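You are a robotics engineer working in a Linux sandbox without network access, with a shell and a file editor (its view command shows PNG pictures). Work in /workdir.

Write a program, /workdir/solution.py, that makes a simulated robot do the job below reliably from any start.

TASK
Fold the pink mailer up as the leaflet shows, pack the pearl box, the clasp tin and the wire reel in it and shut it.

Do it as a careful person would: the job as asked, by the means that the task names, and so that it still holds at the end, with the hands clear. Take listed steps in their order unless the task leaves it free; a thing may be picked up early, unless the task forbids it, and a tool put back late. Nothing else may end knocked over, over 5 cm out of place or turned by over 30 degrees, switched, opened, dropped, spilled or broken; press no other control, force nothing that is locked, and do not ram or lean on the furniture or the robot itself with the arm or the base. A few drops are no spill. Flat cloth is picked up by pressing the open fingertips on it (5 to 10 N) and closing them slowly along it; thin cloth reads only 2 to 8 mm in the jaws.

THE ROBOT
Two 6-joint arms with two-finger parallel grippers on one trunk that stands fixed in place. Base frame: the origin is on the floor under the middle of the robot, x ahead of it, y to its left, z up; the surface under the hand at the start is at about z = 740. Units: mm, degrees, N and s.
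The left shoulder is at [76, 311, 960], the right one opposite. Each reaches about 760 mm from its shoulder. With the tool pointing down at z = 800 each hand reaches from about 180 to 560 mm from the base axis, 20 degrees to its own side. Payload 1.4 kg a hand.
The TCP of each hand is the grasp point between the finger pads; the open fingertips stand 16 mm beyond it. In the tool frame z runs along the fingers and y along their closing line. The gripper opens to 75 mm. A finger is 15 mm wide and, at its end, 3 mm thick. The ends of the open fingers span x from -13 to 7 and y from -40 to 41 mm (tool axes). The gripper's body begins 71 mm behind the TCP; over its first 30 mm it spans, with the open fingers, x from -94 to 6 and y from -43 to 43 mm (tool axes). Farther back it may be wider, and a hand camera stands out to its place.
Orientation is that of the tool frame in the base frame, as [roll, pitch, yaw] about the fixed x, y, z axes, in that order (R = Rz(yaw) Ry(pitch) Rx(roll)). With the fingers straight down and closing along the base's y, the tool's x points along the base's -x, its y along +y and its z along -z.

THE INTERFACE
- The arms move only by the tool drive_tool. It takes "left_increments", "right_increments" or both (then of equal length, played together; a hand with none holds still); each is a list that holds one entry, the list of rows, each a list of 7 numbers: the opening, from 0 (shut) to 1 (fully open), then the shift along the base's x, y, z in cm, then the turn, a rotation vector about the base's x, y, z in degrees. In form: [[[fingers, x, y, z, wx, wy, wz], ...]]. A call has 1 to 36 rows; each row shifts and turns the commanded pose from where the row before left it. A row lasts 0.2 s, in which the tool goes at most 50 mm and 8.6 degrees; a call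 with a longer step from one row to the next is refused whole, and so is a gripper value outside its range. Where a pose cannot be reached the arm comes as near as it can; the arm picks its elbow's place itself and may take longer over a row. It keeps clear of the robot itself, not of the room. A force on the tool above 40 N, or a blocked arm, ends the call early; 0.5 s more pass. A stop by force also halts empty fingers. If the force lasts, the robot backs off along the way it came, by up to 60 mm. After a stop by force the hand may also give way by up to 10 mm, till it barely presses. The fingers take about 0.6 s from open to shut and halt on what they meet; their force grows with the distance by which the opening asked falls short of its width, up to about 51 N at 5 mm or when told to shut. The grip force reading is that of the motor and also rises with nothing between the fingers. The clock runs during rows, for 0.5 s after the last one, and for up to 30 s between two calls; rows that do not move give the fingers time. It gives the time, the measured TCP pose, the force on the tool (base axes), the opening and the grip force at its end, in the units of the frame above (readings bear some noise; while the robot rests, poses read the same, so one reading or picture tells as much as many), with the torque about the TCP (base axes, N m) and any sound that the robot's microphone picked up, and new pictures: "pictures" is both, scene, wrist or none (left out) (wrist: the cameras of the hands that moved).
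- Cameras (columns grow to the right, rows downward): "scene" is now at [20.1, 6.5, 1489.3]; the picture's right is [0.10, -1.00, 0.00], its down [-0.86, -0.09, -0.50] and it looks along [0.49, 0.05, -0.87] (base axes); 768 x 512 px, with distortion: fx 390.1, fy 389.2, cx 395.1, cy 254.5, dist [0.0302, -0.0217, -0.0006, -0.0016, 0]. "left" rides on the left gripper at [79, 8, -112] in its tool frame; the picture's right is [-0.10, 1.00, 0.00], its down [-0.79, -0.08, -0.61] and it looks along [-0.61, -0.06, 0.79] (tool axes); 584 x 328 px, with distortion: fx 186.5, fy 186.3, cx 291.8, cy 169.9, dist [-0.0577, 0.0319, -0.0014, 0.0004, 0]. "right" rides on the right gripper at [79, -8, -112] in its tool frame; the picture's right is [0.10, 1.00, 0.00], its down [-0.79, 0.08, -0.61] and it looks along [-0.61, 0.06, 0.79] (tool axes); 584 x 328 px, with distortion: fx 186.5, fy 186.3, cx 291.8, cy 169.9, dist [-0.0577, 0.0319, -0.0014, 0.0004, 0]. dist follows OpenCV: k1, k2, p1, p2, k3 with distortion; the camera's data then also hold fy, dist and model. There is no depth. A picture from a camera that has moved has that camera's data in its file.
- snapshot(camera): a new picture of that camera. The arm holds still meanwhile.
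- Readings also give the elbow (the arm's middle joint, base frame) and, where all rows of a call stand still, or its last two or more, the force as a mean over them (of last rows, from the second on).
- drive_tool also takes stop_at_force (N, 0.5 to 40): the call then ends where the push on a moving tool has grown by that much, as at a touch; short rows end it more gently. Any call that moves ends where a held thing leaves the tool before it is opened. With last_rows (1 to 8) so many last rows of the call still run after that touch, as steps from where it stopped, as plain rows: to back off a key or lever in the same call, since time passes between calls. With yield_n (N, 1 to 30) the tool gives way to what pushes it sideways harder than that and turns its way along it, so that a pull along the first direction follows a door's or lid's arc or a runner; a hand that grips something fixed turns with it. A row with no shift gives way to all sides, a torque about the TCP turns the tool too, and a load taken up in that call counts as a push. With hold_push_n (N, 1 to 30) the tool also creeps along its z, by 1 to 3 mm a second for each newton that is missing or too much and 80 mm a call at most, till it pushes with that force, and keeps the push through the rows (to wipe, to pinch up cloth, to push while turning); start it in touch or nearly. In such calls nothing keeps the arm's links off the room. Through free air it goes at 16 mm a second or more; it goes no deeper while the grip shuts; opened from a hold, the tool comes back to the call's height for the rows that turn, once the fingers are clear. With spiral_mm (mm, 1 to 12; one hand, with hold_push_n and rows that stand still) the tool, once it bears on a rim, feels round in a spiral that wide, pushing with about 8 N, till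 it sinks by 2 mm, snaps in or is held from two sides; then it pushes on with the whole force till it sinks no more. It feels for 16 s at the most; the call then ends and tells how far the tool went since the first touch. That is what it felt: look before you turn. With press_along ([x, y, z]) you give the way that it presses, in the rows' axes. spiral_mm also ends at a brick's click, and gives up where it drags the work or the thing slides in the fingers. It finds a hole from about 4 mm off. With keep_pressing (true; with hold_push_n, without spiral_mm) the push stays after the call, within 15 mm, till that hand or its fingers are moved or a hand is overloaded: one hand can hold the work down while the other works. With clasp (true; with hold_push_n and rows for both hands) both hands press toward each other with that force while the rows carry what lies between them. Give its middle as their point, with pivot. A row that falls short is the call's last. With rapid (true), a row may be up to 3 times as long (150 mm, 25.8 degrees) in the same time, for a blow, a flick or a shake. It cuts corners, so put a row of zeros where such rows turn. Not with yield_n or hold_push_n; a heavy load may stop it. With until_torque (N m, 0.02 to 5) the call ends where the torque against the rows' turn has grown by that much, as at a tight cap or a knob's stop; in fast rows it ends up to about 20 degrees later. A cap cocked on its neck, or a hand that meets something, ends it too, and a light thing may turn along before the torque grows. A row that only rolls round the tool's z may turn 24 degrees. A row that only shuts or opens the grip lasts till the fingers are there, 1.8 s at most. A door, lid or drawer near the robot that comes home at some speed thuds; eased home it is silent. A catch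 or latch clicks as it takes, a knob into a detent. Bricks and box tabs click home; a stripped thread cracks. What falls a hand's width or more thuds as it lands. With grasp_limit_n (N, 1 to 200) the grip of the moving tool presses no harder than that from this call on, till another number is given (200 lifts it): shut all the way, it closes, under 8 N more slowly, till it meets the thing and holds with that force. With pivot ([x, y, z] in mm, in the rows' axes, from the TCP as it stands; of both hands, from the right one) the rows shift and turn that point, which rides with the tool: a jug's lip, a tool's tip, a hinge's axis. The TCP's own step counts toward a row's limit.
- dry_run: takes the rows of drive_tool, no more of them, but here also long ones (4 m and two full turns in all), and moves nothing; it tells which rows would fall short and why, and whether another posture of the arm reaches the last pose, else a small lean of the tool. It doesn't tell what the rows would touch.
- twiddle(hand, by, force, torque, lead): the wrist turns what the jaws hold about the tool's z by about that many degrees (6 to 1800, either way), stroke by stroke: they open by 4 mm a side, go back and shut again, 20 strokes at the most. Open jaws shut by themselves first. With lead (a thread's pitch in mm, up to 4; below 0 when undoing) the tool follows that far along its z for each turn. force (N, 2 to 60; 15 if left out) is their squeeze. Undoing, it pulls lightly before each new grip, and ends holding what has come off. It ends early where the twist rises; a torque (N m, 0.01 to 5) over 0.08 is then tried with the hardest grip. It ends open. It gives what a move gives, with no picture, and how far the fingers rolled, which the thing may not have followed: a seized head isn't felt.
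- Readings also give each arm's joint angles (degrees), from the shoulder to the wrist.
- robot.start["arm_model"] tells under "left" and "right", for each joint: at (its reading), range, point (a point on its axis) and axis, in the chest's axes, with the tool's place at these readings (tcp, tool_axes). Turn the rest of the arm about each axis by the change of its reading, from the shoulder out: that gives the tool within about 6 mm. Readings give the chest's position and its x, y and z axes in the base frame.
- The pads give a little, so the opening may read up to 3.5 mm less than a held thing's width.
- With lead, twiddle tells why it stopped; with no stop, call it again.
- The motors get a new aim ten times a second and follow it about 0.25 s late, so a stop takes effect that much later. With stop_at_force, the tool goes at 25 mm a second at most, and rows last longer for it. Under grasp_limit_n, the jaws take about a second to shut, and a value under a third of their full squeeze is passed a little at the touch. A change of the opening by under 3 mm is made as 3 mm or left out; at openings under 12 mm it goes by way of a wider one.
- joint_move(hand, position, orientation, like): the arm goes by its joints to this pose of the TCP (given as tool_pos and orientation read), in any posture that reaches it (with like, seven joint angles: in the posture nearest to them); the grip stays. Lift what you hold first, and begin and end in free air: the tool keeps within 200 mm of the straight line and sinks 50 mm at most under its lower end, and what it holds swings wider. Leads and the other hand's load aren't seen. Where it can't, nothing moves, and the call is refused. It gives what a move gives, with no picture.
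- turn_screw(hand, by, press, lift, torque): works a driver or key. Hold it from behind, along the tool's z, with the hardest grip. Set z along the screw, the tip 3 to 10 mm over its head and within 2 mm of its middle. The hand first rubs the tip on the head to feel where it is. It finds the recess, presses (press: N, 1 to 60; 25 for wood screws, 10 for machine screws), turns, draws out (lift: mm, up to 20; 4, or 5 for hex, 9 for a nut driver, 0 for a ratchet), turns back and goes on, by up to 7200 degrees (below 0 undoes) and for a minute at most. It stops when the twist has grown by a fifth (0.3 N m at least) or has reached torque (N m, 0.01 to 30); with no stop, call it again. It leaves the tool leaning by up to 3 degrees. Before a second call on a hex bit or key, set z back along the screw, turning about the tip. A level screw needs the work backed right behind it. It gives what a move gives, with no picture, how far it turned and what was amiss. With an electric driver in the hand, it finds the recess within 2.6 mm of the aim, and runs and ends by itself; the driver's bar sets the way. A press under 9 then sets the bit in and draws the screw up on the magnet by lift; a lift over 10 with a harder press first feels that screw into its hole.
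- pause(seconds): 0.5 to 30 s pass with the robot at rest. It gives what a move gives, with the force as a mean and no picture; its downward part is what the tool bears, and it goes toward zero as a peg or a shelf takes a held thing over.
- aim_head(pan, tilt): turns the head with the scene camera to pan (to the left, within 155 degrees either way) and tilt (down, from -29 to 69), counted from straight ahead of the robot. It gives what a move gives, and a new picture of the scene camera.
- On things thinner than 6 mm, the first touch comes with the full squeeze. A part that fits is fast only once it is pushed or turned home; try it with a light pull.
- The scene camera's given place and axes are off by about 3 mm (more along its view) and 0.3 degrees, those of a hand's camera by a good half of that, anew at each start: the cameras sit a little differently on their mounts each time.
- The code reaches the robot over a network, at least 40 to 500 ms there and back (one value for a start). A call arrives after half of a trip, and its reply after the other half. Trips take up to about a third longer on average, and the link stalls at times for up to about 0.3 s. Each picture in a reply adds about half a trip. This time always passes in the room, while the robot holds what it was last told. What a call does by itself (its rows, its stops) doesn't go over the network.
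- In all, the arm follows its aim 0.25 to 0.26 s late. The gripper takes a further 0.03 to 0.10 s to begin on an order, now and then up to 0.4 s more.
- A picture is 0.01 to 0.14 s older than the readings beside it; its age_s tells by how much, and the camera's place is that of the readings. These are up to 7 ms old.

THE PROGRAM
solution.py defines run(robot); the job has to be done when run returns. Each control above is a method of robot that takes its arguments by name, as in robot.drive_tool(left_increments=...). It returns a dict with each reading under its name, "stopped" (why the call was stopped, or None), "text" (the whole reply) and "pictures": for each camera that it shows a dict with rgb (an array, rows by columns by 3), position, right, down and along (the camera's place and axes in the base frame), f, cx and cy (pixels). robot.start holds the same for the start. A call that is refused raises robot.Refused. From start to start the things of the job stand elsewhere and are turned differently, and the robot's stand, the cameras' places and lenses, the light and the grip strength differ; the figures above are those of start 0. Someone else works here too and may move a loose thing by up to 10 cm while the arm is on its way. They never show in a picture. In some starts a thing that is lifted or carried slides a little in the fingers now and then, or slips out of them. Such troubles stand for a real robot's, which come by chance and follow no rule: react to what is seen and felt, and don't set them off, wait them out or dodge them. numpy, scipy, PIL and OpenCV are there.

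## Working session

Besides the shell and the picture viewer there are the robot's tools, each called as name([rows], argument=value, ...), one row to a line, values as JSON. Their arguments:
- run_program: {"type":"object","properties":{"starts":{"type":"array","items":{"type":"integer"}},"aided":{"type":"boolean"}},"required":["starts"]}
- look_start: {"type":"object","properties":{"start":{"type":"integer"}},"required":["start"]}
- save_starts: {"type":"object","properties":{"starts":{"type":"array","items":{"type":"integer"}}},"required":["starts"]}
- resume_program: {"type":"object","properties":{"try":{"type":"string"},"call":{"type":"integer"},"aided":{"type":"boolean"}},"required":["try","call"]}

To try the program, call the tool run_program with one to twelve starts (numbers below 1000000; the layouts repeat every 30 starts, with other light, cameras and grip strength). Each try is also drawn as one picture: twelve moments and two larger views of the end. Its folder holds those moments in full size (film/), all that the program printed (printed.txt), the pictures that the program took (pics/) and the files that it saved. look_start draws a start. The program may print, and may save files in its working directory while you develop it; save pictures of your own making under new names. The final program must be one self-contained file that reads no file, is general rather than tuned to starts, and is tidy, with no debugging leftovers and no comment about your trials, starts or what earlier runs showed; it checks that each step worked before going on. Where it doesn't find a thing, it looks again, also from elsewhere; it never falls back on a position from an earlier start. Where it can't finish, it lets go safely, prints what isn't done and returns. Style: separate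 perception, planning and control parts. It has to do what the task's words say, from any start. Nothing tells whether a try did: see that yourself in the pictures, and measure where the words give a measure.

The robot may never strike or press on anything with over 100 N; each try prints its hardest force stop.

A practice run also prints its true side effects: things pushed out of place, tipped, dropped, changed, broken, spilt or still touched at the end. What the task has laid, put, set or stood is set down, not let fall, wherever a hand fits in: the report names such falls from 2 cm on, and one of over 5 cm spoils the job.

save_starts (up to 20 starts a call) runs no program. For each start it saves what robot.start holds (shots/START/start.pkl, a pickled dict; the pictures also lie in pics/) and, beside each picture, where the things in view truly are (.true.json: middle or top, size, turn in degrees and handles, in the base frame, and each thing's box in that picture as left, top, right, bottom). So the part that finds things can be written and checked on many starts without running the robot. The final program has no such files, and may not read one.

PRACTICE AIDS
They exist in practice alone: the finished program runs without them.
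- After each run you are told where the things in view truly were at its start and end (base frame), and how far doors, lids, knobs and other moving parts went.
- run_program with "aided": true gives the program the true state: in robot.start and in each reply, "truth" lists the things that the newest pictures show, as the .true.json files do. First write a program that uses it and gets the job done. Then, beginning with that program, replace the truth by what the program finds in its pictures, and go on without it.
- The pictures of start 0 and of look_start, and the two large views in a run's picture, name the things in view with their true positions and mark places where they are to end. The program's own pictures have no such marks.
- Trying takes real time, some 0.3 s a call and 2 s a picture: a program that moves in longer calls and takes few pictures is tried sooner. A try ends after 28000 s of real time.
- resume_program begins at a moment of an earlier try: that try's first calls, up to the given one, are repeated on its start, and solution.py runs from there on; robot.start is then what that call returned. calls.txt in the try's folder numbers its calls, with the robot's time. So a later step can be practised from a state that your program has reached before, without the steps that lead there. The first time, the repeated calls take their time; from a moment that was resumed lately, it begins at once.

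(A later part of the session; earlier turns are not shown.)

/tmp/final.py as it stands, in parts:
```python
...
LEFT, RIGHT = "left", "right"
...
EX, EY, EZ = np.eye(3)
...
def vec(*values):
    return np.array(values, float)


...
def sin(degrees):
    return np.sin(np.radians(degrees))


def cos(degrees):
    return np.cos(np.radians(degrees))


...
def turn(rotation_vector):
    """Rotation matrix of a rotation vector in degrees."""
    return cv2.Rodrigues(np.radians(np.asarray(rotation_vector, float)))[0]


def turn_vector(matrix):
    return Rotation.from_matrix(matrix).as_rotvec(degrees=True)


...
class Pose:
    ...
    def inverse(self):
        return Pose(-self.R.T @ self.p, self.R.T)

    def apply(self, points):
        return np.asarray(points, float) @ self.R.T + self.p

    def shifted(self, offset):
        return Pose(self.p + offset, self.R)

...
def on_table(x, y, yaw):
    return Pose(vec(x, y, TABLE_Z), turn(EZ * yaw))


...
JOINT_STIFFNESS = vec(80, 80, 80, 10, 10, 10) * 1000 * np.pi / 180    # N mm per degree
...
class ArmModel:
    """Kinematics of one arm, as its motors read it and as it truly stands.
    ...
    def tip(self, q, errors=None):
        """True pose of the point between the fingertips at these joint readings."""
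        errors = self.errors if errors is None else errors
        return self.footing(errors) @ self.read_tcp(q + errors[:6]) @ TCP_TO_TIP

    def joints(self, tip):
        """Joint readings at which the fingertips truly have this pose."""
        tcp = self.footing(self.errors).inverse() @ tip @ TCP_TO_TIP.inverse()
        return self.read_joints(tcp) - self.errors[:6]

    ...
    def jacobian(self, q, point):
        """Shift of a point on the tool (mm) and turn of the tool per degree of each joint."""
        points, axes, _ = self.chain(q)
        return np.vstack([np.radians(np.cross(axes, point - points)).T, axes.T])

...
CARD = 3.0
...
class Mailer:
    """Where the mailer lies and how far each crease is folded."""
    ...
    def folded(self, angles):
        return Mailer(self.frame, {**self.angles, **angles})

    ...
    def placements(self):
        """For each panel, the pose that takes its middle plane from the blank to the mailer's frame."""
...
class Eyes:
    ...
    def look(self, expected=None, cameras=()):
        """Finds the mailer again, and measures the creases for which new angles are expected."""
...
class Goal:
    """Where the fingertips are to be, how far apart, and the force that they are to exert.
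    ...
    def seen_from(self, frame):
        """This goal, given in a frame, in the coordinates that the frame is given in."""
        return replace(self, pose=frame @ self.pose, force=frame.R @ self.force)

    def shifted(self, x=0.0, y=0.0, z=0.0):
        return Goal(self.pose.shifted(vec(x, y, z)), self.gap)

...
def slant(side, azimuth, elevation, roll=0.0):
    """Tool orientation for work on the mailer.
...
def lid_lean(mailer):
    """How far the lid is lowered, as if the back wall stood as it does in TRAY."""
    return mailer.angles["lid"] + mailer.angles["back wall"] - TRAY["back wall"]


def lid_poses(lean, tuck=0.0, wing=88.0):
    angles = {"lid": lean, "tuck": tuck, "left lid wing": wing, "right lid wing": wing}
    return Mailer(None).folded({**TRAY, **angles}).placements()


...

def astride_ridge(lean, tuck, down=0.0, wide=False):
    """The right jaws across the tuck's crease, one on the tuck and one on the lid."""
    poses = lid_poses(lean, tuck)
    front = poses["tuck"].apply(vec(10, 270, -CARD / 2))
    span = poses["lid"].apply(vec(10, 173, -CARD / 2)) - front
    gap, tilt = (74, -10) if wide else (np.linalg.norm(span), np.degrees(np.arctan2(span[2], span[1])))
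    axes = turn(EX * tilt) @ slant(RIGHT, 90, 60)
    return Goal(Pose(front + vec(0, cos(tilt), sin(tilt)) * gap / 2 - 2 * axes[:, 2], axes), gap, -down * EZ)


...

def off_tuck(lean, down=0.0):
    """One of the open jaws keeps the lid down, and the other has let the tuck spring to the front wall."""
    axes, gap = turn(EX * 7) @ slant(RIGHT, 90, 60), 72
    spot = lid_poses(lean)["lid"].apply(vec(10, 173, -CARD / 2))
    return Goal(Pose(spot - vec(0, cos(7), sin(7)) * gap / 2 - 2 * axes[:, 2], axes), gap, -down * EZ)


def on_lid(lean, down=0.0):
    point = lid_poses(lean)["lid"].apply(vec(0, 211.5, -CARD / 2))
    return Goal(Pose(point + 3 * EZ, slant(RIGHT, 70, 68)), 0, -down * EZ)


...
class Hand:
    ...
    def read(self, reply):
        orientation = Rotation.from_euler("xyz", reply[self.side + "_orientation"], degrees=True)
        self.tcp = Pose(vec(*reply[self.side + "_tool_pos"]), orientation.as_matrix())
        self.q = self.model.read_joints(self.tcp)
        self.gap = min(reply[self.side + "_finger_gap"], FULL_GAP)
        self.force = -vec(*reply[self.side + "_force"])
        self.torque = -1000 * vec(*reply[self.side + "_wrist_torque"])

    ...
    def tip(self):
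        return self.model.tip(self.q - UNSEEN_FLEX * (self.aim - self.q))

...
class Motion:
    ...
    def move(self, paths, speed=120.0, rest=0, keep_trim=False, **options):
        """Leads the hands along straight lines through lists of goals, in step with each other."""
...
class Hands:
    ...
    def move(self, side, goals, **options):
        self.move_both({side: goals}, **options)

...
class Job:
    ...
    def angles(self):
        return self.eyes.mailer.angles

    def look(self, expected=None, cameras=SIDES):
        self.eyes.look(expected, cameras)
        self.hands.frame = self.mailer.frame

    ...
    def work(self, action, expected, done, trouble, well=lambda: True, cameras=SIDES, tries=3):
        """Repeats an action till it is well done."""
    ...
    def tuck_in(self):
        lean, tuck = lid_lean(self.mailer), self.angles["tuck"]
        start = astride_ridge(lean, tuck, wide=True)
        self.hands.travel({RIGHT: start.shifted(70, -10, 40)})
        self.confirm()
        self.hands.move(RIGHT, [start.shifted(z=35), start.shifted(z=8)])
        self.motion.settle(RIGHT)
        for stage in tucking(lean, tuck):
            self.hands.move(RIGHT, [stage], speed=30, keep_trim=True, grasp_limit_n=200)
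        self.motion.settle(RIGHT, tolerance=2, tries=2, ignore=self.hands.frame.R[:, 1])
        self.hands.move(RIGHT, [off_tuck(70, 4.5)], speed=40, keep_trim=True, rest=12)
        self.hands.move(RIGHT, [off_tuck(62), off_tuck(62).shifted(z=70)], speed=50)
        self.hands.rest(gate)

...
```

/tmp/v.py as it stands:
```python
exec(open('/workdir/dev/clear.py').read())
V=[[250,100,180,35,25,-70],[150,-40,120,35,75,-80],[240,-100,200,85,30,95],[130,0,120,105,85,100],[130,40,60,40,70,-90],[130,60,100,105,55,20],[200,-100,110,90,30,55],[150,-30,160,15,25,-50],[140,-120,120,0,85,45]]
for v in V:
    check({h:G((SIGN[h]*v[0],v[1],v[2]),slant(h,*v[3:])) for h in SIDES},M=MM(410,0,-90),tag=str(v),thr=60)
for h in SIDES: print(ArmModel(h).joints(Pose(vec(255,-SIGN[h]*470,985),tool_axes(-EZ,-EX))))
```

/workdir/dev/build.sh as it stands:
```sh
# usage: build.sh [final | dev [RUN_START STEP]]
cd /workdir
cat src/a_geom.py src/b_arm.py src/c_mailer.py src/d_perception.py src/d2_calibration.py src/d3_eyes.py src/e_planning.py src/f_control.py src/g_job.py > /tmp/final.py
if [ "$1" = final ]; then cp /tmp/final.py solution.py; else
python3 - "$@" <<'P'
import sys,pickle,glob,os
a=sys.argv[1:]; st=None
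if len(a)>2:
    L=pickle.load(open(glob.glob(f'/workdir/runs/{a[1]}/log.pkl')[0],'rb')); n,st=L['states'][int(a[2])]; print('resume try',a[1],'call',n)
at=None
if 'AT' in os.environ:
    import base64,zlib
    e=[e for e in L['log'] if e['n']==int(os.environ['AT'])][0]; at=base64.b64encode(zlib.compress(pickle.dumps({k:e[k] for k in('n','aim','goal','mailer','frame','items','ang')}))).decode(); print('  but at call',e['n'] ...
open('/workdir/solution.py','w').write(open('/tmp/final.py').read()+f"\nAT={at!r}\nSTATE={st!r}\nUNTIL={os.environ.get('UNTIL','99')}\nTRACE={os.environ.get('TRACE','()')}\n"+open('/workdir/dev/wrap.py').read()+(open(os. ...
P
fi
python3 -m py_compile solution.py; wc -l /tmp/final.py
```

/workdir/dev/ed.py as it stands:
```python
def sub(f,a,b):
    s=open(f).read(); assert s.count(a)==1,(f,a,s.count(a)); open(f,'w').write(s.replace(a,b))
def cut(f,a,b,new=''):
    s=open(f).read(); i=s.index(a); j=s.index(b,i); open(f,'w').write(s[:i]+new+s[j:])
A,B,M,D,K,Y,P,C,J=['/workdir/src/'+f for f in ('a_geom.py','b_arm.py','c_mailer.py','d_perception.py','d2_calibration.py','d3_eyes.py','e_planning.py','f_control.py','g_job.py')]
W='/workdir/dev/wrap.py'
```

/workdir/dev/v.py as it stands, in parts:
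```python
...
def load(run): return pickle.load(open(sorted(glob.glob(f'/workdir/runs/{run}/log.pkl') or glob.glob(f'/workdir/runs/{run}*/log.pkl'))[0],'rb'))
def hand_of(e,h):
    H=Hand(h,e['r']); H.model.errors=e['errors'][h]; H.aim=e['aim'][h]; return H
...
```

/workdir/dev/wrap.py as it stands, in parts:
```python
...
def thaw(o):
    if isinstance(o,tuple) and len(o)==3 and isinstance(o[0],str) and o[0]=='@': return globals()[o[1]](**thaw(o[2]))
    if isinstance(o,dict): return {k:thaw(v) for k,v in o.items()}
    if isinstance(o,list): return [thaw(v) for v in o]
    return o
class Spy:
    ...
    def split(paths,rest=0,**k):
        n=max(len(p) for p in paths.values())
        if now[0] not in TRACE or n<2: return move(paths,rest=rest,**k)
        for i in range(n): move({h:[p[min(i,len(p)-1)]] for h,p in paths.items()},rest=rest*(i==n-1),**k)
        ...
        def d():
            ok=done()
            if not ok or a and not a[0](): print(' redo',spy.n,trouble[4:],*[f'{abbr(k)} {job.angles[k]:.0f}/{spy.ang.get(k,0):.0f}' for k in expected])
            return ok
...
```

resume_program(try="134_start26", call=607, aided=true)

```text
start 26: the program ran to its end; ended at 1233 s after 44 calls; force stops 0; side effects: none; picture: runs/135_start26/film.png
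truly, at the start (base frame, mm): pink mailer middle [384.0, 91.0, 741.0], turned -101.0 degrees; pearl box middle [293.0, 481.0, 748.0], turned -104.0 degrees; pink mailer inside top [388.0, 91.0, 743.0], turned -101.0 degrees; clasp tin middle [301.0, 369.0, 748.0], turned -86.0 degrees; wire reel middle [452.0, -239.0, 748.0], turned -92.0 degrees; pink mailer right front ear middle [277.0, -10.0, 741.0], turned to -0.0 degrees (shut 90.0, open 0.0); pink mailer right outer wall middle [361.0, -36.0, 741.0], turned to -0.0 degrees (shut 90.0, open 0.0); pink mailer right wall top middle [354.0, -71.0, 741.0], turned to 0.0 degrees (shut 90.0, open 0.0); pink mailer left front ear middle [321.0, 225.0, 741.0], turned to -0.0 degrees (shut 90.0, open 0.0); pink mailer front wall middle [298.0, 108.0, 741.0], turned to 0.0 degrees (shut 90.0, open 0.0); pink mailer right inner wall middle [348.0, -104.0, 741.0], turned to 0.0 degrees (shut 90.0, open 0.0); pink mailer left wall top middle [415.0, 254.0, 741.0], turned to 0.0 degrees (shut 90.0, open 0.0); pink mailer left inner wall middle [421.0, 287.0, 741.0], turned to 0.0 degrees (shut 90.0, open 0.0); pink mailer right back ear middle [448.0, -42.0, 741.0], turned to 0.0 degrees (shut 90.0, open 0.0); pink mailer left outer wall middle [408.0, 219.0, 741.0], turned to -0.0 degrees (shut 90.0, open 0.0); pink mailer back wall middle [471.0, 75.0, 741.0], turned to -0.0 degrees (shut 90.0, open 0.0)
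truly, at the end (base frame, mm): pink mailer middle [458.0, 3.0, 741.0], turned -89.0 degrees; pearl box middle [456.0, 7.0, 751.0], turned -179.0 degrees; clasp tin middle [459.0, 63.0, 751.0], turned 169.0 degrees; wire reel middle [460.0, -54.0, 751.0], turned -11.0 degrees; pink mailer left wall top middle [456.0, 98.0, 805.0], turned to 81.1 degrees (shut 90.0, open 0.0); pink mailer right wall top middle [460.0, -93.0, 805.0], turned to 83.7 degrees (shut 90.0, open 0.0); pink mailer left lid wing middle [452.0, 90.0, 804.0], turned to 88.5 degrees (shut 90.0, open 0.0); pink mailer right lid wing middle [455.0, -85.0, 804.0], turned to 88.5 degrees (shut 90.0, open 0.0); pink mailer right outer wall middle [460.0, -96.0, 773.0], turned to 89.6 degrees (shut 90.0, open 0.0); pink mailer left outer wall middle [456.0, 101.0, 773.0], turned to 89.6 degrees (shut 90.0, open 0.0); pink mailer left inner wall middle [456.0, 94.0, 775.0], turned to 98.2 degrees (shut 90.0, open 0.0); pink mailer right inner wall middle [460.0, -89.0, 774.0], turned to 95.6 degrees (shut 90.0, open 0.0); pink mailer tuck flap middle [390.0, 1.0, 828.0], turned to 61.2 degrees (shut 90.0, open 0.0); pink mailer lid middle [463.0, 3.0, 825.0], turned to 66.7 degrees (shut 90.0, open 0.0); pink mailer front wall middle [402.0, 1.0, 773.0], turned to 90.8 degrees (shut 90.0, open 0.0)
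truly, parts that move: pink mailer right front ear turns from 90 (shut) to 0 (open) degrees: -0 at the start, -21.1 to 172 on the way, 89.5 at the end; pink mailer right outer wall turns from 90 (shut) to 0 (open) degrees: -0 at the start, -0.1 to 90.4 on the way, 89.6 at the end; pink mailer right wall top turns from 90 (shut) to 0 (open) degrees: 0 at the start, -0.3 to 99.2 on the way, 83.7 at the end; pink mailer left front ear turns from 90 (shut) to 0 (open) degrees: -0 at the start, -21.1 to 165.4 on the way, 89.5 at the end; pink mailer front wall turns from 90 (shut) to 0 (open) degrees: 0 at the start, 0 to 144.1 on the way, 90.8 at the end; pink mailer right inner wall turns from 90 (shut) to 0 (open) degrees: 0 at the start, 0 to 105.8 on the way, 95.6 at the end; pink mailer left wall top turns from 90 (shut) to 0 (open) degrees: 0 at the start, -0.2 to 93.9 on the way, 81.1 at the end; pink mailer left inner wall turns from 90 (shut) to 0 (open) degrees: 0 at the start, 0 to 111.2 on the way, 98.2 at the end
 redo 651 tuck does not go in lid 65/67 tuck 64/61
 redo 651 tuck does not go in lid 65/67 tuck 64/61
FAILED step 10 651 Failure('the tuck does not go in')
calls 651 t 1232 cpu 2
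```

```bash
cd /workdir && python3 dev/v.py 135_start26 607 651 r lid,tuck,FW,BW
```

```text
608 tuck_in r[82 -17 195] e[1 0 -3] F[0 1 0] g74 => [449, 1] -89 t0 BW91 FW90 lid45 tuck61
610 tuck_in r[82 -16 196] e[1 1 -1] F[-1 1 -1] g74 => [449, 1] -89 t0 BW91 FW90 lid45 tuck61 => [449, 1] -89 t0 BW91 FW90 lid45 tuck61
613 tuck_in r[14 -9 189] e[3 -2 -3] F[-3 4 1] g74 => [449, 1] -89 t0 BW91 FW90 lid45 tuck61
615 tuck_in r[14 -9 159] e[3 -3 -6] F[1 -2 -1] g74 => [449, 1] -89 t0 BW91 FW90 lid45 tuck61
617 tuck_in r[13 -5 167] e[2 2 1] F[-3 6 3] g74 => [449, 1] -89 t0 BW91 FW90 lid45 tuck61
619 tuck_in r[9 -7 166] e[-2 0 1] F[3 -4 -1] g74 => [449, 1] -89 t0 BW91 FW90 lid45 tuck61
621 tuck_in r[9 -7 168] e[-2 0 3] F[1 -3 0] g74 => [449, 1] -89 t0 BW91 FW90 lid45 tuck61
623 tuck_in r[12 -12 141] e[1 0 -3] F[0 -2 0] g74 => [449, 1] -89 t0 BW91 FW90 lid45 tuck61
625 tuck_in r[12 -13 120] e[1 -2 3] F[1 -1 -3] g74 => [449, 1] -89 t0 BW91 FW90 lid47 tuck74
627 tuck_in r[12 -20 106] e[1 -7 -2] F[2 -6 -3] g69 => [451, 2] -88 t0 BW91 FW90 lid54 tuck77
629 tuck_in r[12 -21 100] e[1 -10 -3] F[1 0 -4] g62 => [451, 2] -88 t0 BW91 FW90 lid58 tuck84
631 tuck_in r[13 -22 95] e[2 -15 -6] F[1 -1 -2] g53 => [450, 2] -89 t0 BW91 FW90 lid62 tuck94
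633 tuck_in r[13 -26 84] e[2 -15 -7] F[1 0 -4] g54 => [450, 2] -88 t0 BW91 FW90 lid70 tuck91
635 tuck_in r[12 -31 72] e[1 -16 -8] F[0 2 -5] g54 => [451, 2] -88 t0 BW91 FW91 lid79 tuck84
637 tuck_in r[13 -32 69] e[2 -16 -10] F[0 1 -2] g53 => [451, 2] -88 t0 BW91 FW91 lid80 tuck81
639 tuck_in r[17 -36 70] e[6 -20 -9] F[-2 1 -1] g53 => [453, 2] -88 t0 BW91 FW91 lid80 tuck71
641 tuck_in r[15 -36 83] e[4 -10 0] F[-1 1 0] g72 => [453, 2] -88 t0 BW91 FW91 lid70 tuck61
643 tuck_in r[12 -24 92] e[1 -2 2] F[-2 4 0] g72 => [458, 3] -89 t0 BW91 FW91 lid67 tuck62
645 tuck_in r[13 -25 153] e[2 -2 -7] F[0 0 1] g72 => [458, 3] -89 t0 BW91 FW91 lid67 tuck61
647 tuck_in r[204 -63 187] e[3 -2 -3] F[0 -2 -1] g72 => [458, 3] -89 t0 BW91 FW91 lid67 tuck61? => [458, 3] -89 t0 BW91 FW91 lid67 tuck61?
```

```bash
cd /workdir && cat > dev/tk2.py <<'E'
exec(open('/workdir/dev/v.py').read().split("if __name__")[0])
L=load(sys.argv[1])['log']; last=None
for e in L:
    if e['where']!='tuck_in': continue
    if 'left_tool_pos' in e['r'] and e['call']!='snapshot': last=e; continue
    if last is None or 'scene' not in e['r']['pictures']: continue
    H=hand_of(last,RIGHT); F0=thaw(last['frame']); g=thaw(last['goal'][RIGHT]).seen_from(F0.inverse()); t0=F0.inverse()@H.tip
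    if t0.p[0]>40 or t0.p[2]>150: continue
    F=on_table(*e['raw']['centre'][:2],e['raw']['yaw']); t=F.inverse()@H.tip; P=Mailer(None).folded({k:e['ang'][k] for k in('back wall','lid','tuck')}).placements()
    j=sorted([t.apply(vec(0,s*H.gap/2,0)) for s in(-1,1)],key=lambda p:p[1]); a=P['tuck'].inverse().apply(j[0]); b=P['lid'].inverse().apply(j[1]); tip=P['tuck'].apply(vec(0,286,0)); d=t0.p-g.pose.p
    tw=turn_vector(t0.R@g.pose.R.T)
    print(f"{last['n']} g{H.gap:.0f} e({d[1]:.0f},{d[2]:.0f}) tw{tw[0]:.0f} box{(F0.inverse().apply(F.p))[1]:.0f} t{e['raw']['tilt']} lid{e['ang']['lid']:.0f} tuck{e['ang']['tuck']:.0f} A({a[1]-229:.0f},{-a[2]:.0f}) B({229-b[1]:.0f},{-b[2]:.0f}) tip({tip[1]:.0f},{tip[2]:.0f})"); last=None
E
python3 dev/tk2.py 135_start26
```

```text
623 g74 e(0,-3) tw-1 box3 t0 lid45 tuck61 A(24,16) B(36,27) tip(-78,123)
625 g74 e(-2,3) tw-0 box3 t0 lid47 tuck74 A(28,4) B(51,13) tip(-74,107)
627 g69 e(-7,-2) tw-2 box5 t0 lid54 tuck77 A(30,5) B(50,3) tip(-77,90)
629 g62 e(-10,-3) tw-3 box5 t0 lid58 tuck84 A(27,4) B(49,3) tip(-73,75)
631 g53 e(-15,-6) tw-4 box4 t0 lid62 tuck94 A(21,2) B(47,3) tip(-64,60)
633 g54 e(-15,-7) tw-4 box4 t0 lid70 tuck91 A(21,2) B(46,3) tip(-66,45)
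635 g54 e(-16,-8) tw-4 box5 t0 lid79 tuck84 A(21,4) B(42,3) tip(-68,29)
637 g53 e(-16,-10) tw-2 box5 t0 lid80 tuck81 A(22,3) B(41,3) tip(-70,26)
639 g53 e(-20,-9) tw-1 box7 t0 lid80 tuck71 A(26,4) B(34,3) tip(-80,32)
641 g72 e(-10,-0) tw3 box7 t0 lid70 tuck61 A(38,4) B(41,3) tip(-91,61)
643 g72 e(-2,2) tw-0 box12 t0 lid67 tuck62 A(31,3) B(46,9) tip(-90,68)
```

```bash
cd /workdir && cat > dev/xt.py <<'E'

def go(job):
    job.look({"lid": 36, "tuck": 62, "left lid wing": 87, "right lid wing": 87})
    job.work(job.tuck_in, {"lid": 63, "tuck": 105}, lambda: lid_lean(job.mailer) > 52 and job.angles["tuck"] > 85, "the tuck does not go in")
E
AT=607 EXP=dev/xt.py TRACE="(10,)" sh dev/build.sh dev 134_start26 10
```

```text
resume try 134_start26 call 540
  but at call 607
2321 /tmp/final.py
```

resume_program(try="134_start26", call=607, aided=true)

```text
start 26: the program ran to its end; ended at 1234 s after 47 calls; force stops 0; side effects: none; picture: runs/136_start26/film.png
truly, at the start (base frame, mm): pink mailer middle [384.0, 91.0, 741.0], turned -101.0 degrees; pearl box middle [293.0, 481.0, 748.0], turned -104.0 degrees; pink mailer inside top [388.0, 91.0, 743.0], turned -101.0 degrees; clasp tin middle [301.0, 369.0, 748.0], turned -86.0 degrees; wire reel middle [452.0, -239.0, 748.0], turned -92.0 degrees; pink mailer right front ear middle [277.0, -10.0, 741.0], turned to -0.0 degrees (shut 90.0, open 0.0); pink mailer right outer wall middle [361.0, -36.0, 741.0], turned to -0.0 degrees (shut 90.0, open 0.0); pink mailer right wall top middle [354.0, -71.0, 741.0], turned to 0.0 degrees (shut 90.0, open 0.0); pink mailer left front ear middle [321.0, 225.0, 741.0], turned to -0.0 degrees (shut 90.0, open 0.0); pink mailer front wall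 middle [298.0, 108.0, 741.0], turned to 0.0 degrees (shut 90.0, open 0.0); pink mailer right inner wall middle [348.0, -104.0, 741.0], turned to 0.0 degrees (shut 90.0, open 0.0); pink mailer left wall top middle [415.0, 254.0, 741.0], turned to 0.0 degrees (shut 90.0, open 0.0); pink mailer left inner wall middle [421.0, 287.0, 741.0], turned to 0.0 degrees (shut 90.0, open 0.0); pink mailer right back ear middle [448.0, -42.0, 741.0], turned to 0.0 degrees (shut 90.0, open 0.0); pink mailer left outer wall middle [408.0, 219.0, 741.0], turned to -0.0 degrees (shut 90.0, open 0.0); pink mailer back wall middle [471.0, 75.0, 741.0], turned to -0.0 degrees (shut 90.0, open 0.0)
truly, at the end (base frame, mm): pink mailer middle [461.0, 2.0, 741.0], turned -89.0 degrees; pearl box middle [458.0, 6.0, 751.0], turned -180.0 degrees; clasp tin middle [462.0, 62.0, 751.0], turned 169.0 degrees; wire reel middle [462.0, -55.0, 751.0], turned -12.0 degrees; pink mailer left wall top middle [460.0, 97.0, 805.0], turned to 81.1 degrees (shut 90.0, open 0.0); pink mailer right wall top middle [463.0, -93.0, 805.0], turned to 83.7 degrees (shut 90.0, open 0.0); pink mailer left lid wing middle [455.0, 90.0, 807.0], turned to 88.4 degrees (shut 90.0, open 0.0); pink mailer right lid wing middle [458.0, -86.0, 807.0], turned to 88.4 degrees (shut 90.0, open 0.0); pink mailer right outer wall middle [463.0, -96.0, 773.0], turned to 89.6 degrees (shut 90.0, open 0.0); pink mailer left outer wall middle [460.0, 101.0, 773.0], turned to 89.6 degrees (shut 90.0, open 0.0); pink mailer right inner wall middle [463.0, -89.0, 774.0], turned to 95.6 degrees (shut 90.0, open 0.0); pink mailer left inner wall middle [460.0, 93.0, 775.0], turned to 98.2 degrees (shut 90.0, open 0.0); pink mailer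 tuck flap middle [395.0, 1.0, 835.0], turned to 61.3 degrees (shut 90.0, open 0.0); pink mailer lid middle [467.0, 2.0, 828.0], turned to 63.3 degrees (shut 90.0, open 0.0); pink mailer front wall middle [405.0, 1.0, 773.0], turned to 90.8 degrees (shut 90.0, open 0.0)
truly, parts that move: pink mailer right front ear turns from 90 (shut) to 0 (open) degrees: -0 at the start, -0 to -0 on the way, -0 at the end; pink mailer right outer wall turns from 90 (shut) to 0 (open) degrees: -0 at the start, -0 to 89.6 on the way, 89.6 at the end; pink mailer right wall top turns from 90 (shut) to 0 (open) degrees: 0 at the start, 0 to 83.7 on the way, 83.7 at the end; pink mailer left front ear turns from 90 (shut) to 0 (open) degrees: -0 at the start, -0 to -0 on the way, -0 at the end; pink mailer front wall turns from 90 (shut) to 0 (open) degrees: 0 at the start, 0 to 91.2 on the way, 90.8 at the end; pink mailer right inner wall turns from 90 (shut) to 0 (open) degrees: 0 at the start, 0 to 95.7 on the way, 95.6 at the end; pink mailer left wall top turns from 90 (shut) to 0 (open) degrees: 0 at the start, 0 to 81.1 on the way, 81.1 at the end; pink mailer left inner wall turns from 90 (shut) to 0 (open) degrees: 0 at the start, 0 to 98.2 on the way, 98.2 at the end
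 redo 654 tuck does not go in lid 61/63 tuck 66/61
 redo 654 tuck does not go in lid 61/63 tuck 66/61
FAILED step 10 654 Failure('the tuck does not go in')
calls 654 t 1233 cpu 4
```

```bash
cd /workdir && python3 dev/tk2.py 136_start26
```

```text
618 g74 e(-0,-5) tw-1 box2 t0 lid45 tuck61 A(40,2) B(40,8) tip(-74,127)
620 g74 e(-1,-3) tw-0 box2 t0 lid45 tuck61 A(40,3) B(38,9) tip(-74,127)
622 g74 e(0,-1) tw-0 box2 t0 lid45 tuck61 A(39,5) B(37,11) tip(-74,127)
624 g74 e(1,-1) tw-0 box2 t0 lid45 tuck61 A(39,5) B(37,12) tip(-74,127)
626 g74 e(-3,5) tw-1 box2 t0 lid46 tuck72 A(45,2) B(45,-1) tip(-71,115)
628 g74 e(-6,8) tw-0 box2 t0 lid46 tuck75 A(44,2) B(48,-1) tip(-70,112)
630 g69 e(-9,2) tw-2 box2 t0 lid51 tuck81 A(40,4) B(47,-0) tip(-70,97)
632 g62 e(-12,0) tw-3 box1 t0 lid54 tuck89 A(35,4) B(47,-0) tip(-65,86)
634 g53 e(-16,-1) tw-4 box1 t0 lid58 tuck99 A(30,4) B(45,-0) tip(-58,72)
636 g54 e(-16,-2) tw-4 box1 t0 lid66 tuck96 A(29,4) B(44,0) tip(-61,57)
638 g54 e(-16,-3) tw-4 box4 t0 lid74 tuck90 A(30,5) B(40,0) tip(-64,40)
640 g53 e(-16,-6) tw-1 box4 t0 lid76 tuck87 A(29,3) B(39,1) tip(-66,37)
642 g53 e(-17,-6) tw-0 box7 t0 lid77 tuck80 A(31,4) B(35,1) tip(-72,38)
644 g72 e(-10,-3) tw2 box7 t0 lid72 tuck61 A(41,4) B(41,0) tip(-88,60)
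646 g72 e(-0,4) tw-0 box14 t0 lid66 tuck62 A(37,2) B(42,6) tip(-87,77)
```

```bash
cd /workdir && cat > /tmp/e2.py <<'E'
exec(open('/tmp/final.py').read()); np.set_printoptions(precision=1,suppress=True)
m=ArmModel(RIGHT); F=on_table(447,0,-89)
for az,el in ((90,60),(90,70),(90,80),(80,60),(70,60),(90,45)):
    g=astride_ridge(51,120); R=g.pose.R@slant(RIGHT,90,60).T@slant(RIGHT,az,el) if 0 else turn(EX*-10)@slant(RIGHT,az,el)
    pose=F@Pose(g.pose.p,R); q=m.joints(pose); Jm=m.jacobian(q,pose.p)[:3]; C=Jm@np.diag(np.degrees(1)/JOINT_STIFFNESS)@Jm.T
    print(az,el,q,'\n',F.R.T@C@F.R)
E
python3 /tmp/e2.py
```

```text
90 60 [ 30.2  48.8  64.7  59.   59.3 -56.1] 
 [[ 5.9 -0.5 -1.7]
 [-0.5  7.8  1. ]
 [-1.7  1.   3.7]]
90 70 [ 33.4  55.9  50.2  71.1  67.9 -55.3] 
 [[ 6.4 -0.6 -1.1]
 [-0.6  7.7  0.6]
 [-1.1  0.6  3.4]]
90 80 [ 36.4  69.5  23.8  89.   76.1 -54. ] 
 [[ 6.6 -0.5 -0.2]
 [-0.5  7.3  0.1]
 [-0.2  0.1  3.3]]
80 60 [ 30.8  45.3  70.7  51.7  62.6 -44.6] 
 [[ 5.9 -0.5 -1.9]
 [-0.5  7.9  1.4]
 [-1.9  1.4  3.8]]
70 60 [ 31.5  42.7  75.3  45.9  66.7 -33.7] 
 [[ 6.  -0.5 -2. ]
 [-0.5  8.   1.7]
 [-2.   1.7  3.9]]
90 45 [ 25.4  42.2  81.1  42.1  46.  -55.6] 
 [[ 4.8 -0.  -2.3]
 [-0.   7.6  1.4]
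 [-2.3  1.4  4.4]]
```

```bash
cd /workdir && cat > /tmp/ed1.py <<'E'
exec(open('/workdir/dev/ed.py').read())
cut(P,"def astride_ridge(","def off_tuck(",'''def astride_ridge(lean, tuck, down=0.0, inward=0.0, wide=False):
    """The right jaws across the tuck's crease, one on the tuck and one on the lid."""
    poses = lid_poses(lean, tuck)
    front = poses["tuck"].apply(vec(10, 270, -CARD / 2))
    span = poses["lid"].apply(vec(10, 173, -CARD / 2)) - front
    gap, tilt = (74, -10) if wide else (np.linalg.norm(span), np.degrees(np.arctan2(span[2], span[1])))
    axes = turn(EX * tilt) @ slant(RIGHT, 90, 60)
    middle = front + vec(0, cos(tilt), sin(tilt)) * gap / 2 - 2 * axes[:, 2]
    return Goal(Pose(middle, axes), gap, vec(0, inward, -down))


def tucking(lean, tuck):
    """The jaws curl the tuck in behind the front wall while they lower the lid."""
    high = min(lean + 3, 56)
    return [astride_ridge(lean + 3, tuck + 10, 1, 0.4, True), astride_ridge(max(high, 44), 86, 2, 1, True)] + [
        astride_ridge(max(high, angle), *stage) for angle, *stage in
        ((48, 94, 2.5, 1.4), (50, 106, 3.2, 1.8), (51, 120, 3.6, 2.1), (59, 120, 4, 2), (68, 117, 4.5, 1.6))]


''')
E
python3 /tmp/ed1.py; AT=607 EXP=dev/xt.py TRACE="(10,)" sh dev/build.sh dev 134_start26 10
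```

```text
resume try 134_start26 call 540
  but at call 607
2322 /tmp/final.py
```

resume_program(try="134_start26", call=607, aided=true)

```text
start 26: the program ran to its end; ended at 1232 s after 43 calls; force stops 0; side effects: none; picture: runs/137_start26/film.png
truly, at the start (base frame, mm): pink mailer middle [384.0, 91.0, 741.0], turned -101.0 degrees; pearl box middle [293.0, 481.0, 748.0], turned -104.0 degrees; pink mailer inside top [388.0, 91.0, 743.0], turned -101.0 degrees; clasp tin middle [301.0, 369.0, 748.0], turned -86.0 degrees; wire reel middle [452.0, -239.0, 748.0], turned -92.0 degrees; pink mailer right front ear middle [277.0, -10.0, 741.0], turned to -0.0 degrees (shut 90.0, open 0.0); pink mailer right outer wall middle [361.0, -36.0, 741.0], turned to -0.0 degrees (shut 90.0, open 0.0); pink mailer right wall top middle [354.0, -71.0, 741.0], turned to 0.0 degrees (shut 90.0, open 0.0); pink mailer left front ear middle [321.0, 225.0, 741.0], turned to -0.0 degrees (shut 90.0, open 0.0); pink mailer front wall middle [298.0, 108.0, 741.0], turned to 0.0 degrees (shut 90.0, open 0.0); pink mailer right inner wall middle [348.0, -104.0, 741.0], turned to 0.0 degrees (shut 90.0, open 0.0); pink mailer left wall top middle [415.0, 254.0, 741.0], turned to 0.0 degrees (shut 90.0, open 0.0); pink mailer left inner wall middle [421.0, 287.0, 741.0], turned to 0.0 degrees (shut 90.0, open 0.0); pink mailer right back ear middle [448.0, -42.0, 741.0], turned to 0.0 degrees (shut 90.0, open 0.0); pink mailer left outer wall middle [408.0, 219.0, 741.0], turned to -0.0 degrees (shut 90.0, open 0.0); pink mailer back wall middle [471.0, 75.0, 741.0], turned to -0.0 degrees (shut 90.0, open 0.0)
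truly, at the end (base frame, mm): pink mailer middle [467.0, 2.0, 741.0], turned -87.0 degrees; pearl box middle [463.0, 7.0, 751.0], turned -178.0 degrees; clasp tin middle [465.0, 63.0, 751.0], turned 171.0 degrees; wire reel middle [469.0, -55.0, 751.0], turned -10.0 degrees; pink mailer left lid wing middle [459.0, 90.0, 817.0], turned to 88.2 degrees (shut 90.0, open 0.0); pink mailer right lid wing middle [468.0, -85.0, 817.0], turned to 88.2 degrees (shut 90.0, open 0.0); pink mailer left wall top middle [462.0, 98.0, 805.0], turned to 81.1 degrees (shut 90.0, open 0.0); pink mailer right wall top middle [472.0, -93.0, 805.0], turned to 83.7 degrees (shut 90.0, open 0.0); pink mailer left outer wall middle [462.0, 101.0, 773.0], turned to 89.6 degrees (shut 90.0, open 0.0); pink mailer right outer wall middle [472.0, -96.0, 773.0], turned to 89.6 degrees (shut 90.0, open 0.0); pink mailer left inner wall middle [462.0, 94.0, 775.0], turned to 98.2 degrees (shut 90.0, open 0.0); pink mailer right inner wall middle [471.0, -89.0, 774.0], turned to 95.6 degrees (shut 90.0, open 0.0); pink mailer tuck flap middle [407.0, -1.0, 855.0], turned to 61.3 degrees (shut 90.0, open 0.0); pink mailer lid middle [477.0, 3.0, 836.0], turned to 53.6 degrees (shut 90.0, open 0.0); pink mailer front wall middle [410.0, 0.0, 773.0], turned to 90.2 degrees (shut 90.0, open 0.0)
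truly, parts that move: pink mailer right front ear turns from 90 (shut) to 0 (open) degrees: -0 at the start, -0 to -0 on the way, -0 at the end; pink mailer right outer wall turns from 90 (shut) to 0 (open) degrees: -0 at the start, -0 to 89.6 on the way, 89.6 at the end; pink mailer right wall top turns from 90 (shut) to 0 (open) degrees: 0 at the start, 0 to 83.7 on the way, 83.7 at the end; pink mailer left front ear turns from 90 (shut) to 0 (open) degrees: -0 at the start, -0 to -0 on the way, -0 at the end; pink mailer front wall turns from 90 (shut) to 0 (open) degrees: 0 at the start, 0 to 90.2 on the way, 90.2 at the end; pink mailer right inner wall turns from 90 (shut) to 0 (open) degrees: 0 at the start, 0 to 95.7 on the way, 95.6 at the end; pink mailer left wall top turns from 90 (shut) to 0 (open) degrees: 0 at the start, 0 to 81.1 on the way, 81.1 at the end; pink mailer left inner wall turns from 90 (shut) to 0 (open) degrees: 0 at the start, 0 to 98.2 on the way, 98.2 at the end
 redo 650 tuck does not go in lid 50/54 tuck 67/61
 redo 650 tuck does not go in lid 50/54 tuck 67/61
FAILED step 10 650 Failure('the tuck does not go in')
calls 650 t 1231 cpu 4
```

```bash
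cd /workdir && python3 dev/tk2.py 137_start26
```

```text
618 g74 e(-1,-3) tw-0 box2 t0 lid45 tuck61 A(41,4) B(37,8) tip(-74,127)
620 g74 e(1,-2) tw-0 box2 t0 lid45 tuck61 A(39,4) B(38,10) tip(-74,127)
622 g74 e(0,-4) tw-0 box2 t0 lid45 tuck61 A(40,2) B(39,8) tip(-74,127)
624 g74 e(-1,-1) tw-0 box2 t0 lid45 tuck61 A(40,6) B(36,10) tip(-74,127)
626 g74 e(-1,7) tw0 box2 t0 lid46 tuck71 A(43,2) B(45,2) tip(-71,117)
628 g74 e(-3,7) tw-0 box2 t0 lid47 tuck78 A(43,2) B(50,-0) tip(-69,109)
630 g69 e(-4,1) tw-1 box3 t0 lid50 tuck88 A(39,4) B(51,1) tip(-65,94)
632 g62 e(2,1) tw-0 box15 t0 lid53 tuck91 A(37,4) B(46,0) tip(-64,85)
634 g53 e(-1,2) tw-1 box19 t0 lid56 tuck94 A(34,4) B(39,-1) tip(-62,78)
636 g53 e(-1,-1) tw-1 box19 t0 lid64 tuck94 A(33,4) B(40,-0) tip(-63,61)
638 g53 e(-2,-1) tw-1 box19 t0 lid72 tuck90 A(33,5) B(36,0) tip(-65,45)
640 g70 e(4,-0) tw1 box19 t0 lid71 tuck62 A(39,3) B(40,0) tip(-88,64)
642 g70 e(1,1) tw0 box20 t0 lid66 tuck62 A(41,2) B(38,1) tip(-88,75)
```

```bash
cd /workdir && cat > /tmp/ed1.py <<'E'
exec(open('/workdir/dev/ed.py').read())
cut(P,"def astride_ridge(","def on_lid(",'''def astride_ridge(lean, tuck, press=0.0, wide=False):
    """The right jaws on the tuck and the lid, equally far from their crease, so that they do not slip."""
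    poses = lid_poses(lean, tuck)
    front = poses["tuck"].apply(vec(10, 272, -CARD / 2))
    span = poses["lid"].apply(vec(10, 186, -CARD / 2)) - front
    gap, tilt = 74 if wide else min(74, np.linalg.norm(span)), np.degrees(np.arctan2(span[2], span[1]))
    axes = turn(EX * tilt) @ slant(RIGHT, 90, 60)
    middle = front + vec(0, cos(tilt), sin(tilt)) * gap / 2 - 2 * axes[:, 2]
    return Goal(Pose(middle, axes), gap, press * vec(0, 0.18, -1))


def tucking(lean, tuck):
    """The jaws curl the tuck in behind the front wall, and then lower the lid."""
    high = min(lean + 2, 56)
    return [astride_ridge(high, tuck + 10, 1.5, wide=True)] + [
        astride_ridge(max(high, angle), *stage) for angle, *stage in
        ((44, 82, 2.5), (46, 94, 3), (48, 106, 3), (50, 120, 3), (59, 121, 3.5), (68, 119, 4.5))]


def off_tuck(lean, gap, down=0.0):
    """One jaw keeps the lid down, and the other lets the tuck spring to the front wall."""
    axes = turn(EX * 7) @ slant(RIGHT, 90, 60)
    spot = lid_poses(lean)["lid"].apply(vec(10, 186, -CARD / 2))
    return Goal(Pose(spot - vec(0, cos(7), sin(7)) * gap / 2 - 2 * axes[:, 2], axes), gap, -down * EZ)


''')
sub(J,"""        self.hands.move(RIGHT, [off_tuck(70, 4.5)], speed=40, keep_trim=True, rest=12)
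        self.hands.move(RIGHT, [off_tuck(62), off_tuck(62).shifted(z=70)], speed=50)""",
"""        self.hands.move(RIGHT, [off_tuck(71, 48, 4.5), off_tuck(71, 60, 4.5)], speed=40, keep_trim=True, rest=12)
        self.hands.move(RIGHT, [off_tuck(62, 66), off_tuck(62, 66).shifted(z=70)], speed=50)""")
E
python3 /tmp/ed1.py; AT=607 EXP=dev/xt.py TRACE="(10,)" sh dev/build.sh dev 134_start26 10
cat > /tmp/e2.py <<'E'
exec(open('/tmp/final.py').read()); np.set_printoptions(precision=0,suppress=True)
m=ArmModel(RIGHT); F=on_table(447,0,-89)
for g in [astride_ridge(46,61,wide=True)]+tucking(46,61)+[off_tuck(71,48)]: print(g.pose.p,round(g.gap),m.joints(F@g.pose))
E
python3 /tmp/e2.py
```

```text
resume try 134_start26 call 540
  but at call 607
2322 /tmp/final.py
[ 11. -23. 125.] 74 [ 30.  50.  57.  70.  57. -56.]
[ 11. -22. 119.] 74 [ 31.  43.  71.  57.  60. -55.]
[ 11. -21. 115.] 67 [ 32.  38.  80.  48.  63. -54.]
[ 11. -19. 112.] 61 [ 34.  34.  88.  39.  67. -54.]
[ 11. -15. 109.] 54 [ 35.  30.  95.  30.  70. -54.]
[ 11. -12. 105.] 46 [ 37.  26. 105.  17.  75. -55.]
[ 11. -17.  93.] 45 [ 40.  23. 117.   0.  82. -56.]
[ 11. -21.  81.] 46 [ 42.  24. 126. -15.  87. -58.]
[ 11. -27.  88.] 48 [ 35.  32.  98.  27.  69. -53.]
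```

resume_program(try="134_start26", call=607, aided=true)

```text
start 26: the program ran to its end; ended at 1238 s after 49 calls; force stops 0; side effects: none; picture: runs/138_start26/film.png
truly, at the start (base frame, mm): pink mailer middle [384.0, 91.0, 741.0], turned -101.0 degrees; pearl box middle [293.0, 481.0, 748.0], turned -104.0 degrees; pink mailer inside top [388.0, 91.0, 743.0], turned -101.0 degrees; clasp tin middle [301.0, 369.0, 748.0], turned -86.0 degrees; wire reel middle [452.0, -239.0, 748.0], turned -92.0 degrees; pink mailer right front ear middle [277.0, -10.0, 741.0], turned to -0.0 degrees (shut 90.0, open 0.0); pink mailer right outer wall middle [361.0, -36.0, 741.0], turned to -0.0 degrees (shut 90.0, open 0.0); pink mailer right wall top middle [354.0, -71.0, 741.0], turned to 0.0 degrees (shut 90.0, open 0.0); pink mailer left front ear middle [321.0, 225.0, 741.0], turned to -0.0 degrees (shut 90.0, open 0.0); pink mailer front wall middle [298.0, 108.0, 741.0], turned to 0.0 degrees (shut 90.0, open 0.0); pink mailer right inner wall middle [348.0, -104.0, 741.0], turned to 0.0 degrees (shut 90.0, open 0.0); pink mailer left wall top middle [415.0, 254.0, 741.0], turned to 0.0 degrees (shut 90.0, open 0.0); pink mailer left inner wall middle [421.0, 287.0, 741.0], turned to 0.0 degrees (shut 90.0, open 0.0); pink mailer right back ear middle [448.0, -42.0, 741.0], turned to 0.0 degrees (shut 90.0, open 0.0); pink mailer left outer wall middle [408.0, 219.0, 741.0], turned to -0.0 degrees (shut 90.0, open 0.0); pink mailer back wall middle [471.0, 75.0, 741.0], turned to -0.0 degrees (shut 90.0, open 0.0)
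truly, at the end (base frame, mm): pink mailer middle [465.0, 3.0, 741.0], turned -86.0 degrees; pearl box middle [462.0, 8.0, 751.0], turned -176.0 degrees; clasp tin middle [462.0, 63.0, 751.0], turned 172.0 degrees; pink mailer left wall top middle [458.0, 98.0, 805.0], turned to 81.1 degrees (shut 90.0, open 0.0); pink mailer left lid wing middle [454.0, 90.0, 804.0], turned to 88.5 degrees (shut 90.0, open 0.0); pink mailer right wall top middle [471.0, -92.0, 805.0], turned to 83.7 degrees (shut 90.0, open 0.0); pink mailer right lid wing middle [466.0, -84.0, 804.0], turned to 88.5 degrees (shut 90.0, open 0.0); pink mailer left outer wall middle [458.0, 102.0, 773.0], turned to 89.6 degrees (shut 90.0, open 0.0); pink mailer left inner wall middle [458.0, 95.0, 775.0], turned to 98.2 degrees (shut 90.0, open 0.0); pink mailer right outer wall middle [472.0, -95.0, 773.0], turned to 89.6 degrees (shut 90.0, open 0.0); pink mailer right inner wall middle [471.0, -88.0, 774.0], turned to 95.6 degrees (shut 90.0, open 0.0); pink mailer tuck flap middle [397.0, -1.0, 829.0], turned to 60.9 degrees (shut 90.0, open 0.0); pink mailer lid middle [469.0, 4.0, 825.0], turned to 66.4 degrees (shut 90.0, open 0.0); pink mailer front wall middle [408.0, -1.0, 773.0], turned to 89.9 degrees (shut 90.0, open 0.0)
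truly, parts that move: pink mailer right front ear turns from 90 (shut) to 0 (open) degrees: -0 at the start, -0 to -0 on the way, -0 at the end; pink mailer right outer wall turns from 90 (shut) to 0 (open) degrees: -0 at the start, -0 to 89.6 on the way, 89.6 at the end; pink mailer right wall top turns from 90 (shut) to 0 (open) degrees: 0 at the start, 0 to 83.7 on the way, 83.7 at the end; pink mailer left front ear turns from 90 (shut) to 0 (open) degrees: -0 at the start, -0 to -0 on the way, -0 at the end; pink mailer front wall turns from 90 (shut) to 0 (open) degrees: 0 at the start, 0 to 89.9 on the way, 89.9 at the end; pink mailer right inner wall turns from 90 (shut) to 0 (open) degrees: 0 at the start, 0 to 95.7 on the way, 95.6 at the end; pink mailer left wall top turns from 90 (shut) to 0 (open) degrees: 0 at the start, 0 to 81.1 on the way, 81.1 at the end; pink mailer left inner wall turns from 90 (shut) to 0 (open) degrees: 0 at the start, 0 to 98.2 on the way, 98.2 at the end
 redo 656 tuck does not go in lid 65/66 tuck 63/61
 redo 656 tuck does not go in lid 65/66 tuck 63/61
FAILED step 10 656 Failure('the tuck does not go in')
calls 656 t 1237 cpu 5
```

```bash
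cd /workdir && python3 dev/tk2.py 138_start26
```

```text
618 g74 e(-1,-1) tw-0 box2 t0 lid45 tuck61 A(42,5) B(37,6) tip(-74,127)
620 g74 e(1,-2) tw-0 box2 t0 lid45 tuck61 A(40,4) B(38,8) tip(-74,127)
622 g74 e(1,-3) tw-0 box2 t0 lid45 tuck61 A(41,3) B(39,6) tip(-74,127)
624 g74 e(-1,-4) tw-0 box2 t0 lid45 tuck61 A(43,3) B(39,4) tip(-74,127)
626 g74 e(-4,-1) tw-2 box2 t0 lid46 tuck76 A(48,3) B(44,-1) tip(-70,111)
628 g67 e(-4,-3) tw-1 box1 t0 lid48 tuck82 A(44,4) B(42,-1) tip(-67,102)
630 g61 e(-8,-5) tw-3 box-0 t0 lid53 tuck86 A(39,3) B(41,-0) tip(-67,90)
632 g54 e(-13,-6) tw-4 box-0 t0 lid56 tuck90 A(35,4) B(38,-0) tip(-65,79)
634 g44 e(-14,-9) tw-4 box12 t0 lid64 tuck86 A(30,4) B(27,-1) tip(-70,65)
636 g44 e(-12,-11) tw-4 box13 t0 lid72 tuck85 A(30,4) B(26,0) tip(-70,47)
638 g45 e(-9,-12) tw-3 box17 t0 lid80 tuck78 A(32,4) B(22,-0) tip(-73,33)
640 g47 e(-13,-12) tw-1 box17 t0 lid79 tuck73 A(36,5) B(18,0) tip(-77,36)
642 g47 e(-17,-7) tw-1 box17 t0 lid78 tuck67 A(39,4) B(13,1) tip(-83,43)
644 g47 e(-9,4) tw3 box17 t0 lid70 tuck61 A(33,10) B(17,-0) tip(-89,65)
646 g61 e(-4,5) tw3 box18 t0 lid68 tuck61 A(44,12) B(20,-1) tip(-89,70)
648 g67 e(4,3) tw1 box18 t0 lid66 tuck61 A(37,9) B(30,7) tip(-88,76)
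```

```bash
cd /workdir && cat dev/fake.py dev/near.py
```

```text
import sys,pickle,json,glob,functools,collections
exec(open('/tmp/final.py').read())
np.set_printoptions(precision=0, suppress=True, linewidth=200)
src=open('/workdir/dev/clear.py').read(); exec(src[src.index('def MM'):src.index('import itertools')])
LAY={}
for s in range(30):
    t=json.load(open(glob.glob(f'/workdir/shots/{s}/pics/*scene*.true.json')[0])); t=t['things'] if isinstance(t,dict) else t
    LAY[s]={x['name']:x for x in t}
def where():
    f=sys._getframe()
    while f:
        if isinstance(f.f_locals.get('self'),Job) and f.f_code.co_name not in('work','look','<lambda>','play','aim'): return f.f_code.co_name
        f=f.f_back
class Robot:
    Refused=KeyError
    def __init__(s,n): s.start=pickle.load(open(f'/workdir/shots/{n}/start.pkl','rb')); s.t=0
    def pause(s,seconds): s.t+=seconds
    def aim_head(s,**k): pass
def fake(n,edge,leaflet,collide=False,first=0,last=99):
    R=Robot(n); job=Job(R); L=LAY[n]; e=job.eyes; m=L['pink mailer']; e.table=Table(edge,leaflet); e.mailer=Mailer(on_table(*m['centre'][:2],m['yaw'])); job.hands.frame=e.mailer.frame
    for it in e.items: it.pose=on_table(*L[it.name]['centre'][:2],L[it.name]['yaw'])
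    def look(expected=None,cameras=()): e.mailer=e.mailer.folded(expected or {})
    e.look=look; e.mailer_has_moved=lambda: False; e.spot=lambda c,i: []; job.holds=lambda s,i: True; job.calibrate=lambda v: None
    worst=collections.defaultdict(lambda:(99,)); hits=collections.defaultdict(lambda:(99,)); low=[]; counts=collections.Counter(); mode=['move']
    def play(aims,rest=0,**o):
        w=where(); R.t+=0.2*(max(len(a) for a in aims.values())+rest)+0.8; counts['calls']+=1
        if collide and mode[0]=='swing':
            for k in range(0,max(len(a) for a in aims.values()),1):
                G={h:Goal(e.mailer.frame.inverse()@job.motion[h].model.tip(aims[h][k][0] if h in aims else job.motion[h].model.joints(job.motion[h].goal.pose)),round(job.motion[h].goal.gap)) for h in SIDES}
                for d,nm in check(G,e.mailer.angles,e.mailer.frame,quiet=True)[:3]:
                    if 'joint' not in nm and (nm[0]+'.'!=nm[:2] or {'l':LEFT,'r':RIGHT}[nm[0]] in aims): hits[w,nm]=min(hits[w,nm],(round(d),k,len(list(aims.values())[0])))
        for h,a in aims.items():
            H=job.motion[h]; H.aim=a[-1][0]; H.q=H.model.joints(H.goal.pose); H.gap=H.goal.gap
            if w=='pinch_up' and H.gap==0: H.gap=66
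    job.motion._play=play; job.motion.settle=lambda *a,**k: None
    sw=job.motion._swing
    def swing(g,**o): mode[0]='swing'; sw(g,**o); mode[0]='move'
    job.motion.travel=swing
    Hand.tip=property(lambda H: H.goal.pose if hasattr(H,"goal") else H.model.tip(H.q))
    for h in SIDES:
        def aim(goal,H=job.motion[h],h=h):
            q=H.model.joints(goal.pose); w=where(); mg=min(H.model.margin(goal.pose),q[2]-35); k=(w,h[0]); worst[k]=min(worst[k],(round(mg),tuple(int(v) for v in q)))
            if w not in('pick','set_down'):
                for B in H.model.bodies(q,goal.gap,0)[:5]: low.extend([(*p[:2],w) for p in B[B[:,2]<762]])
            return Hand.aim_for(H,goal)
        job.motion[h].aim_for=aim
    drag=job.drag
    def fdrag(tr):
        drag(tr); a,b=[np.array([tr[h][k].p for h in SIDES]) for k in (0,-1)]; ang=lambda p: np.degrees(np.arctan2(*(p[1]-p[0])[1::-1]))
        e.mailer=e.mailer.placed(e.mailer.frame.turned(EZ*(ang(b)-ang(a)),a[0]).shifted(b[0]-a[0])); counts['drags']+=1
    job.drag=fdrag
    sd=job.set_down; parks=[]
    def fsd(s,i,spot): sd(s,i,spot); parks.append((i.name[:5],*map(int,spot[:2])))
    job.set_down=fsd
    err=''
    for i,(name,step) in enumerate(job.steps()):
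        if i==0: job.hands.rest(clear_of_table); continue
        if i>last: break
        try: step()
        except (Failure,Setback) as x: err=f'FAIL {i} {x}'; break
    return dict(err=err,worst=worst,hits=hits,low=low,counts=counts,t=R.t,parks=parks)
if __name__=='__main__':
    for edge,leaf in ((190,674),(340,815)):
        r=fake(8 if edge==190 else 16,edge,leaf,True); print(edge,r['err'],r['counts'],r['t'],r['parks'])
        print(' joints',[(k,v) for k,v in r['worst'].items() if v[0]<10])
        print(' hits',[(k,v) for k,v in r['hits'].items() if v[0]<12])
        P=np.array([p[:2] for p in r['low']]); print(' low',P.min(0),P.max(0),{p[2] for p in r['low'] if abs(p[1])>300})
import sys
exec(open('/workdir/dev/fake.py').read().split("if __name__")[0])
A=sys.argv; sys.argv=['']
exec(open('/workdir/dev/v.py').read().split("if __name__")[0])
L=load(A[1])['log']
for e in L:
    if int(A[2])<=e['n']<=int(A[3]) and 'left_tool_pos' in e['r']:
        F=thaw(e['frame']); hs={h:hand_of(e,h) for h in SIDES}; G={h:Goal(F.inverse()@hs[h].tip,round(hs[h].gap)) for h in SIDES}
        r=[(round(d),n) for d,n in check(G,{**dict.fromkeys(CREASES,0),**e['ang']},F,quiet=True) if 'joint' not in n and (len(A)<5 or not any(x in n for x in A[4].split(',')))][:5]
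        print(e['n'],e['where'][:9],'!'*('leant' in e['r']['text']),*[f'{h[0]}{G[h].pose.p}F{F.R.T@hs[h].force}' for h in SIDES],r)
```

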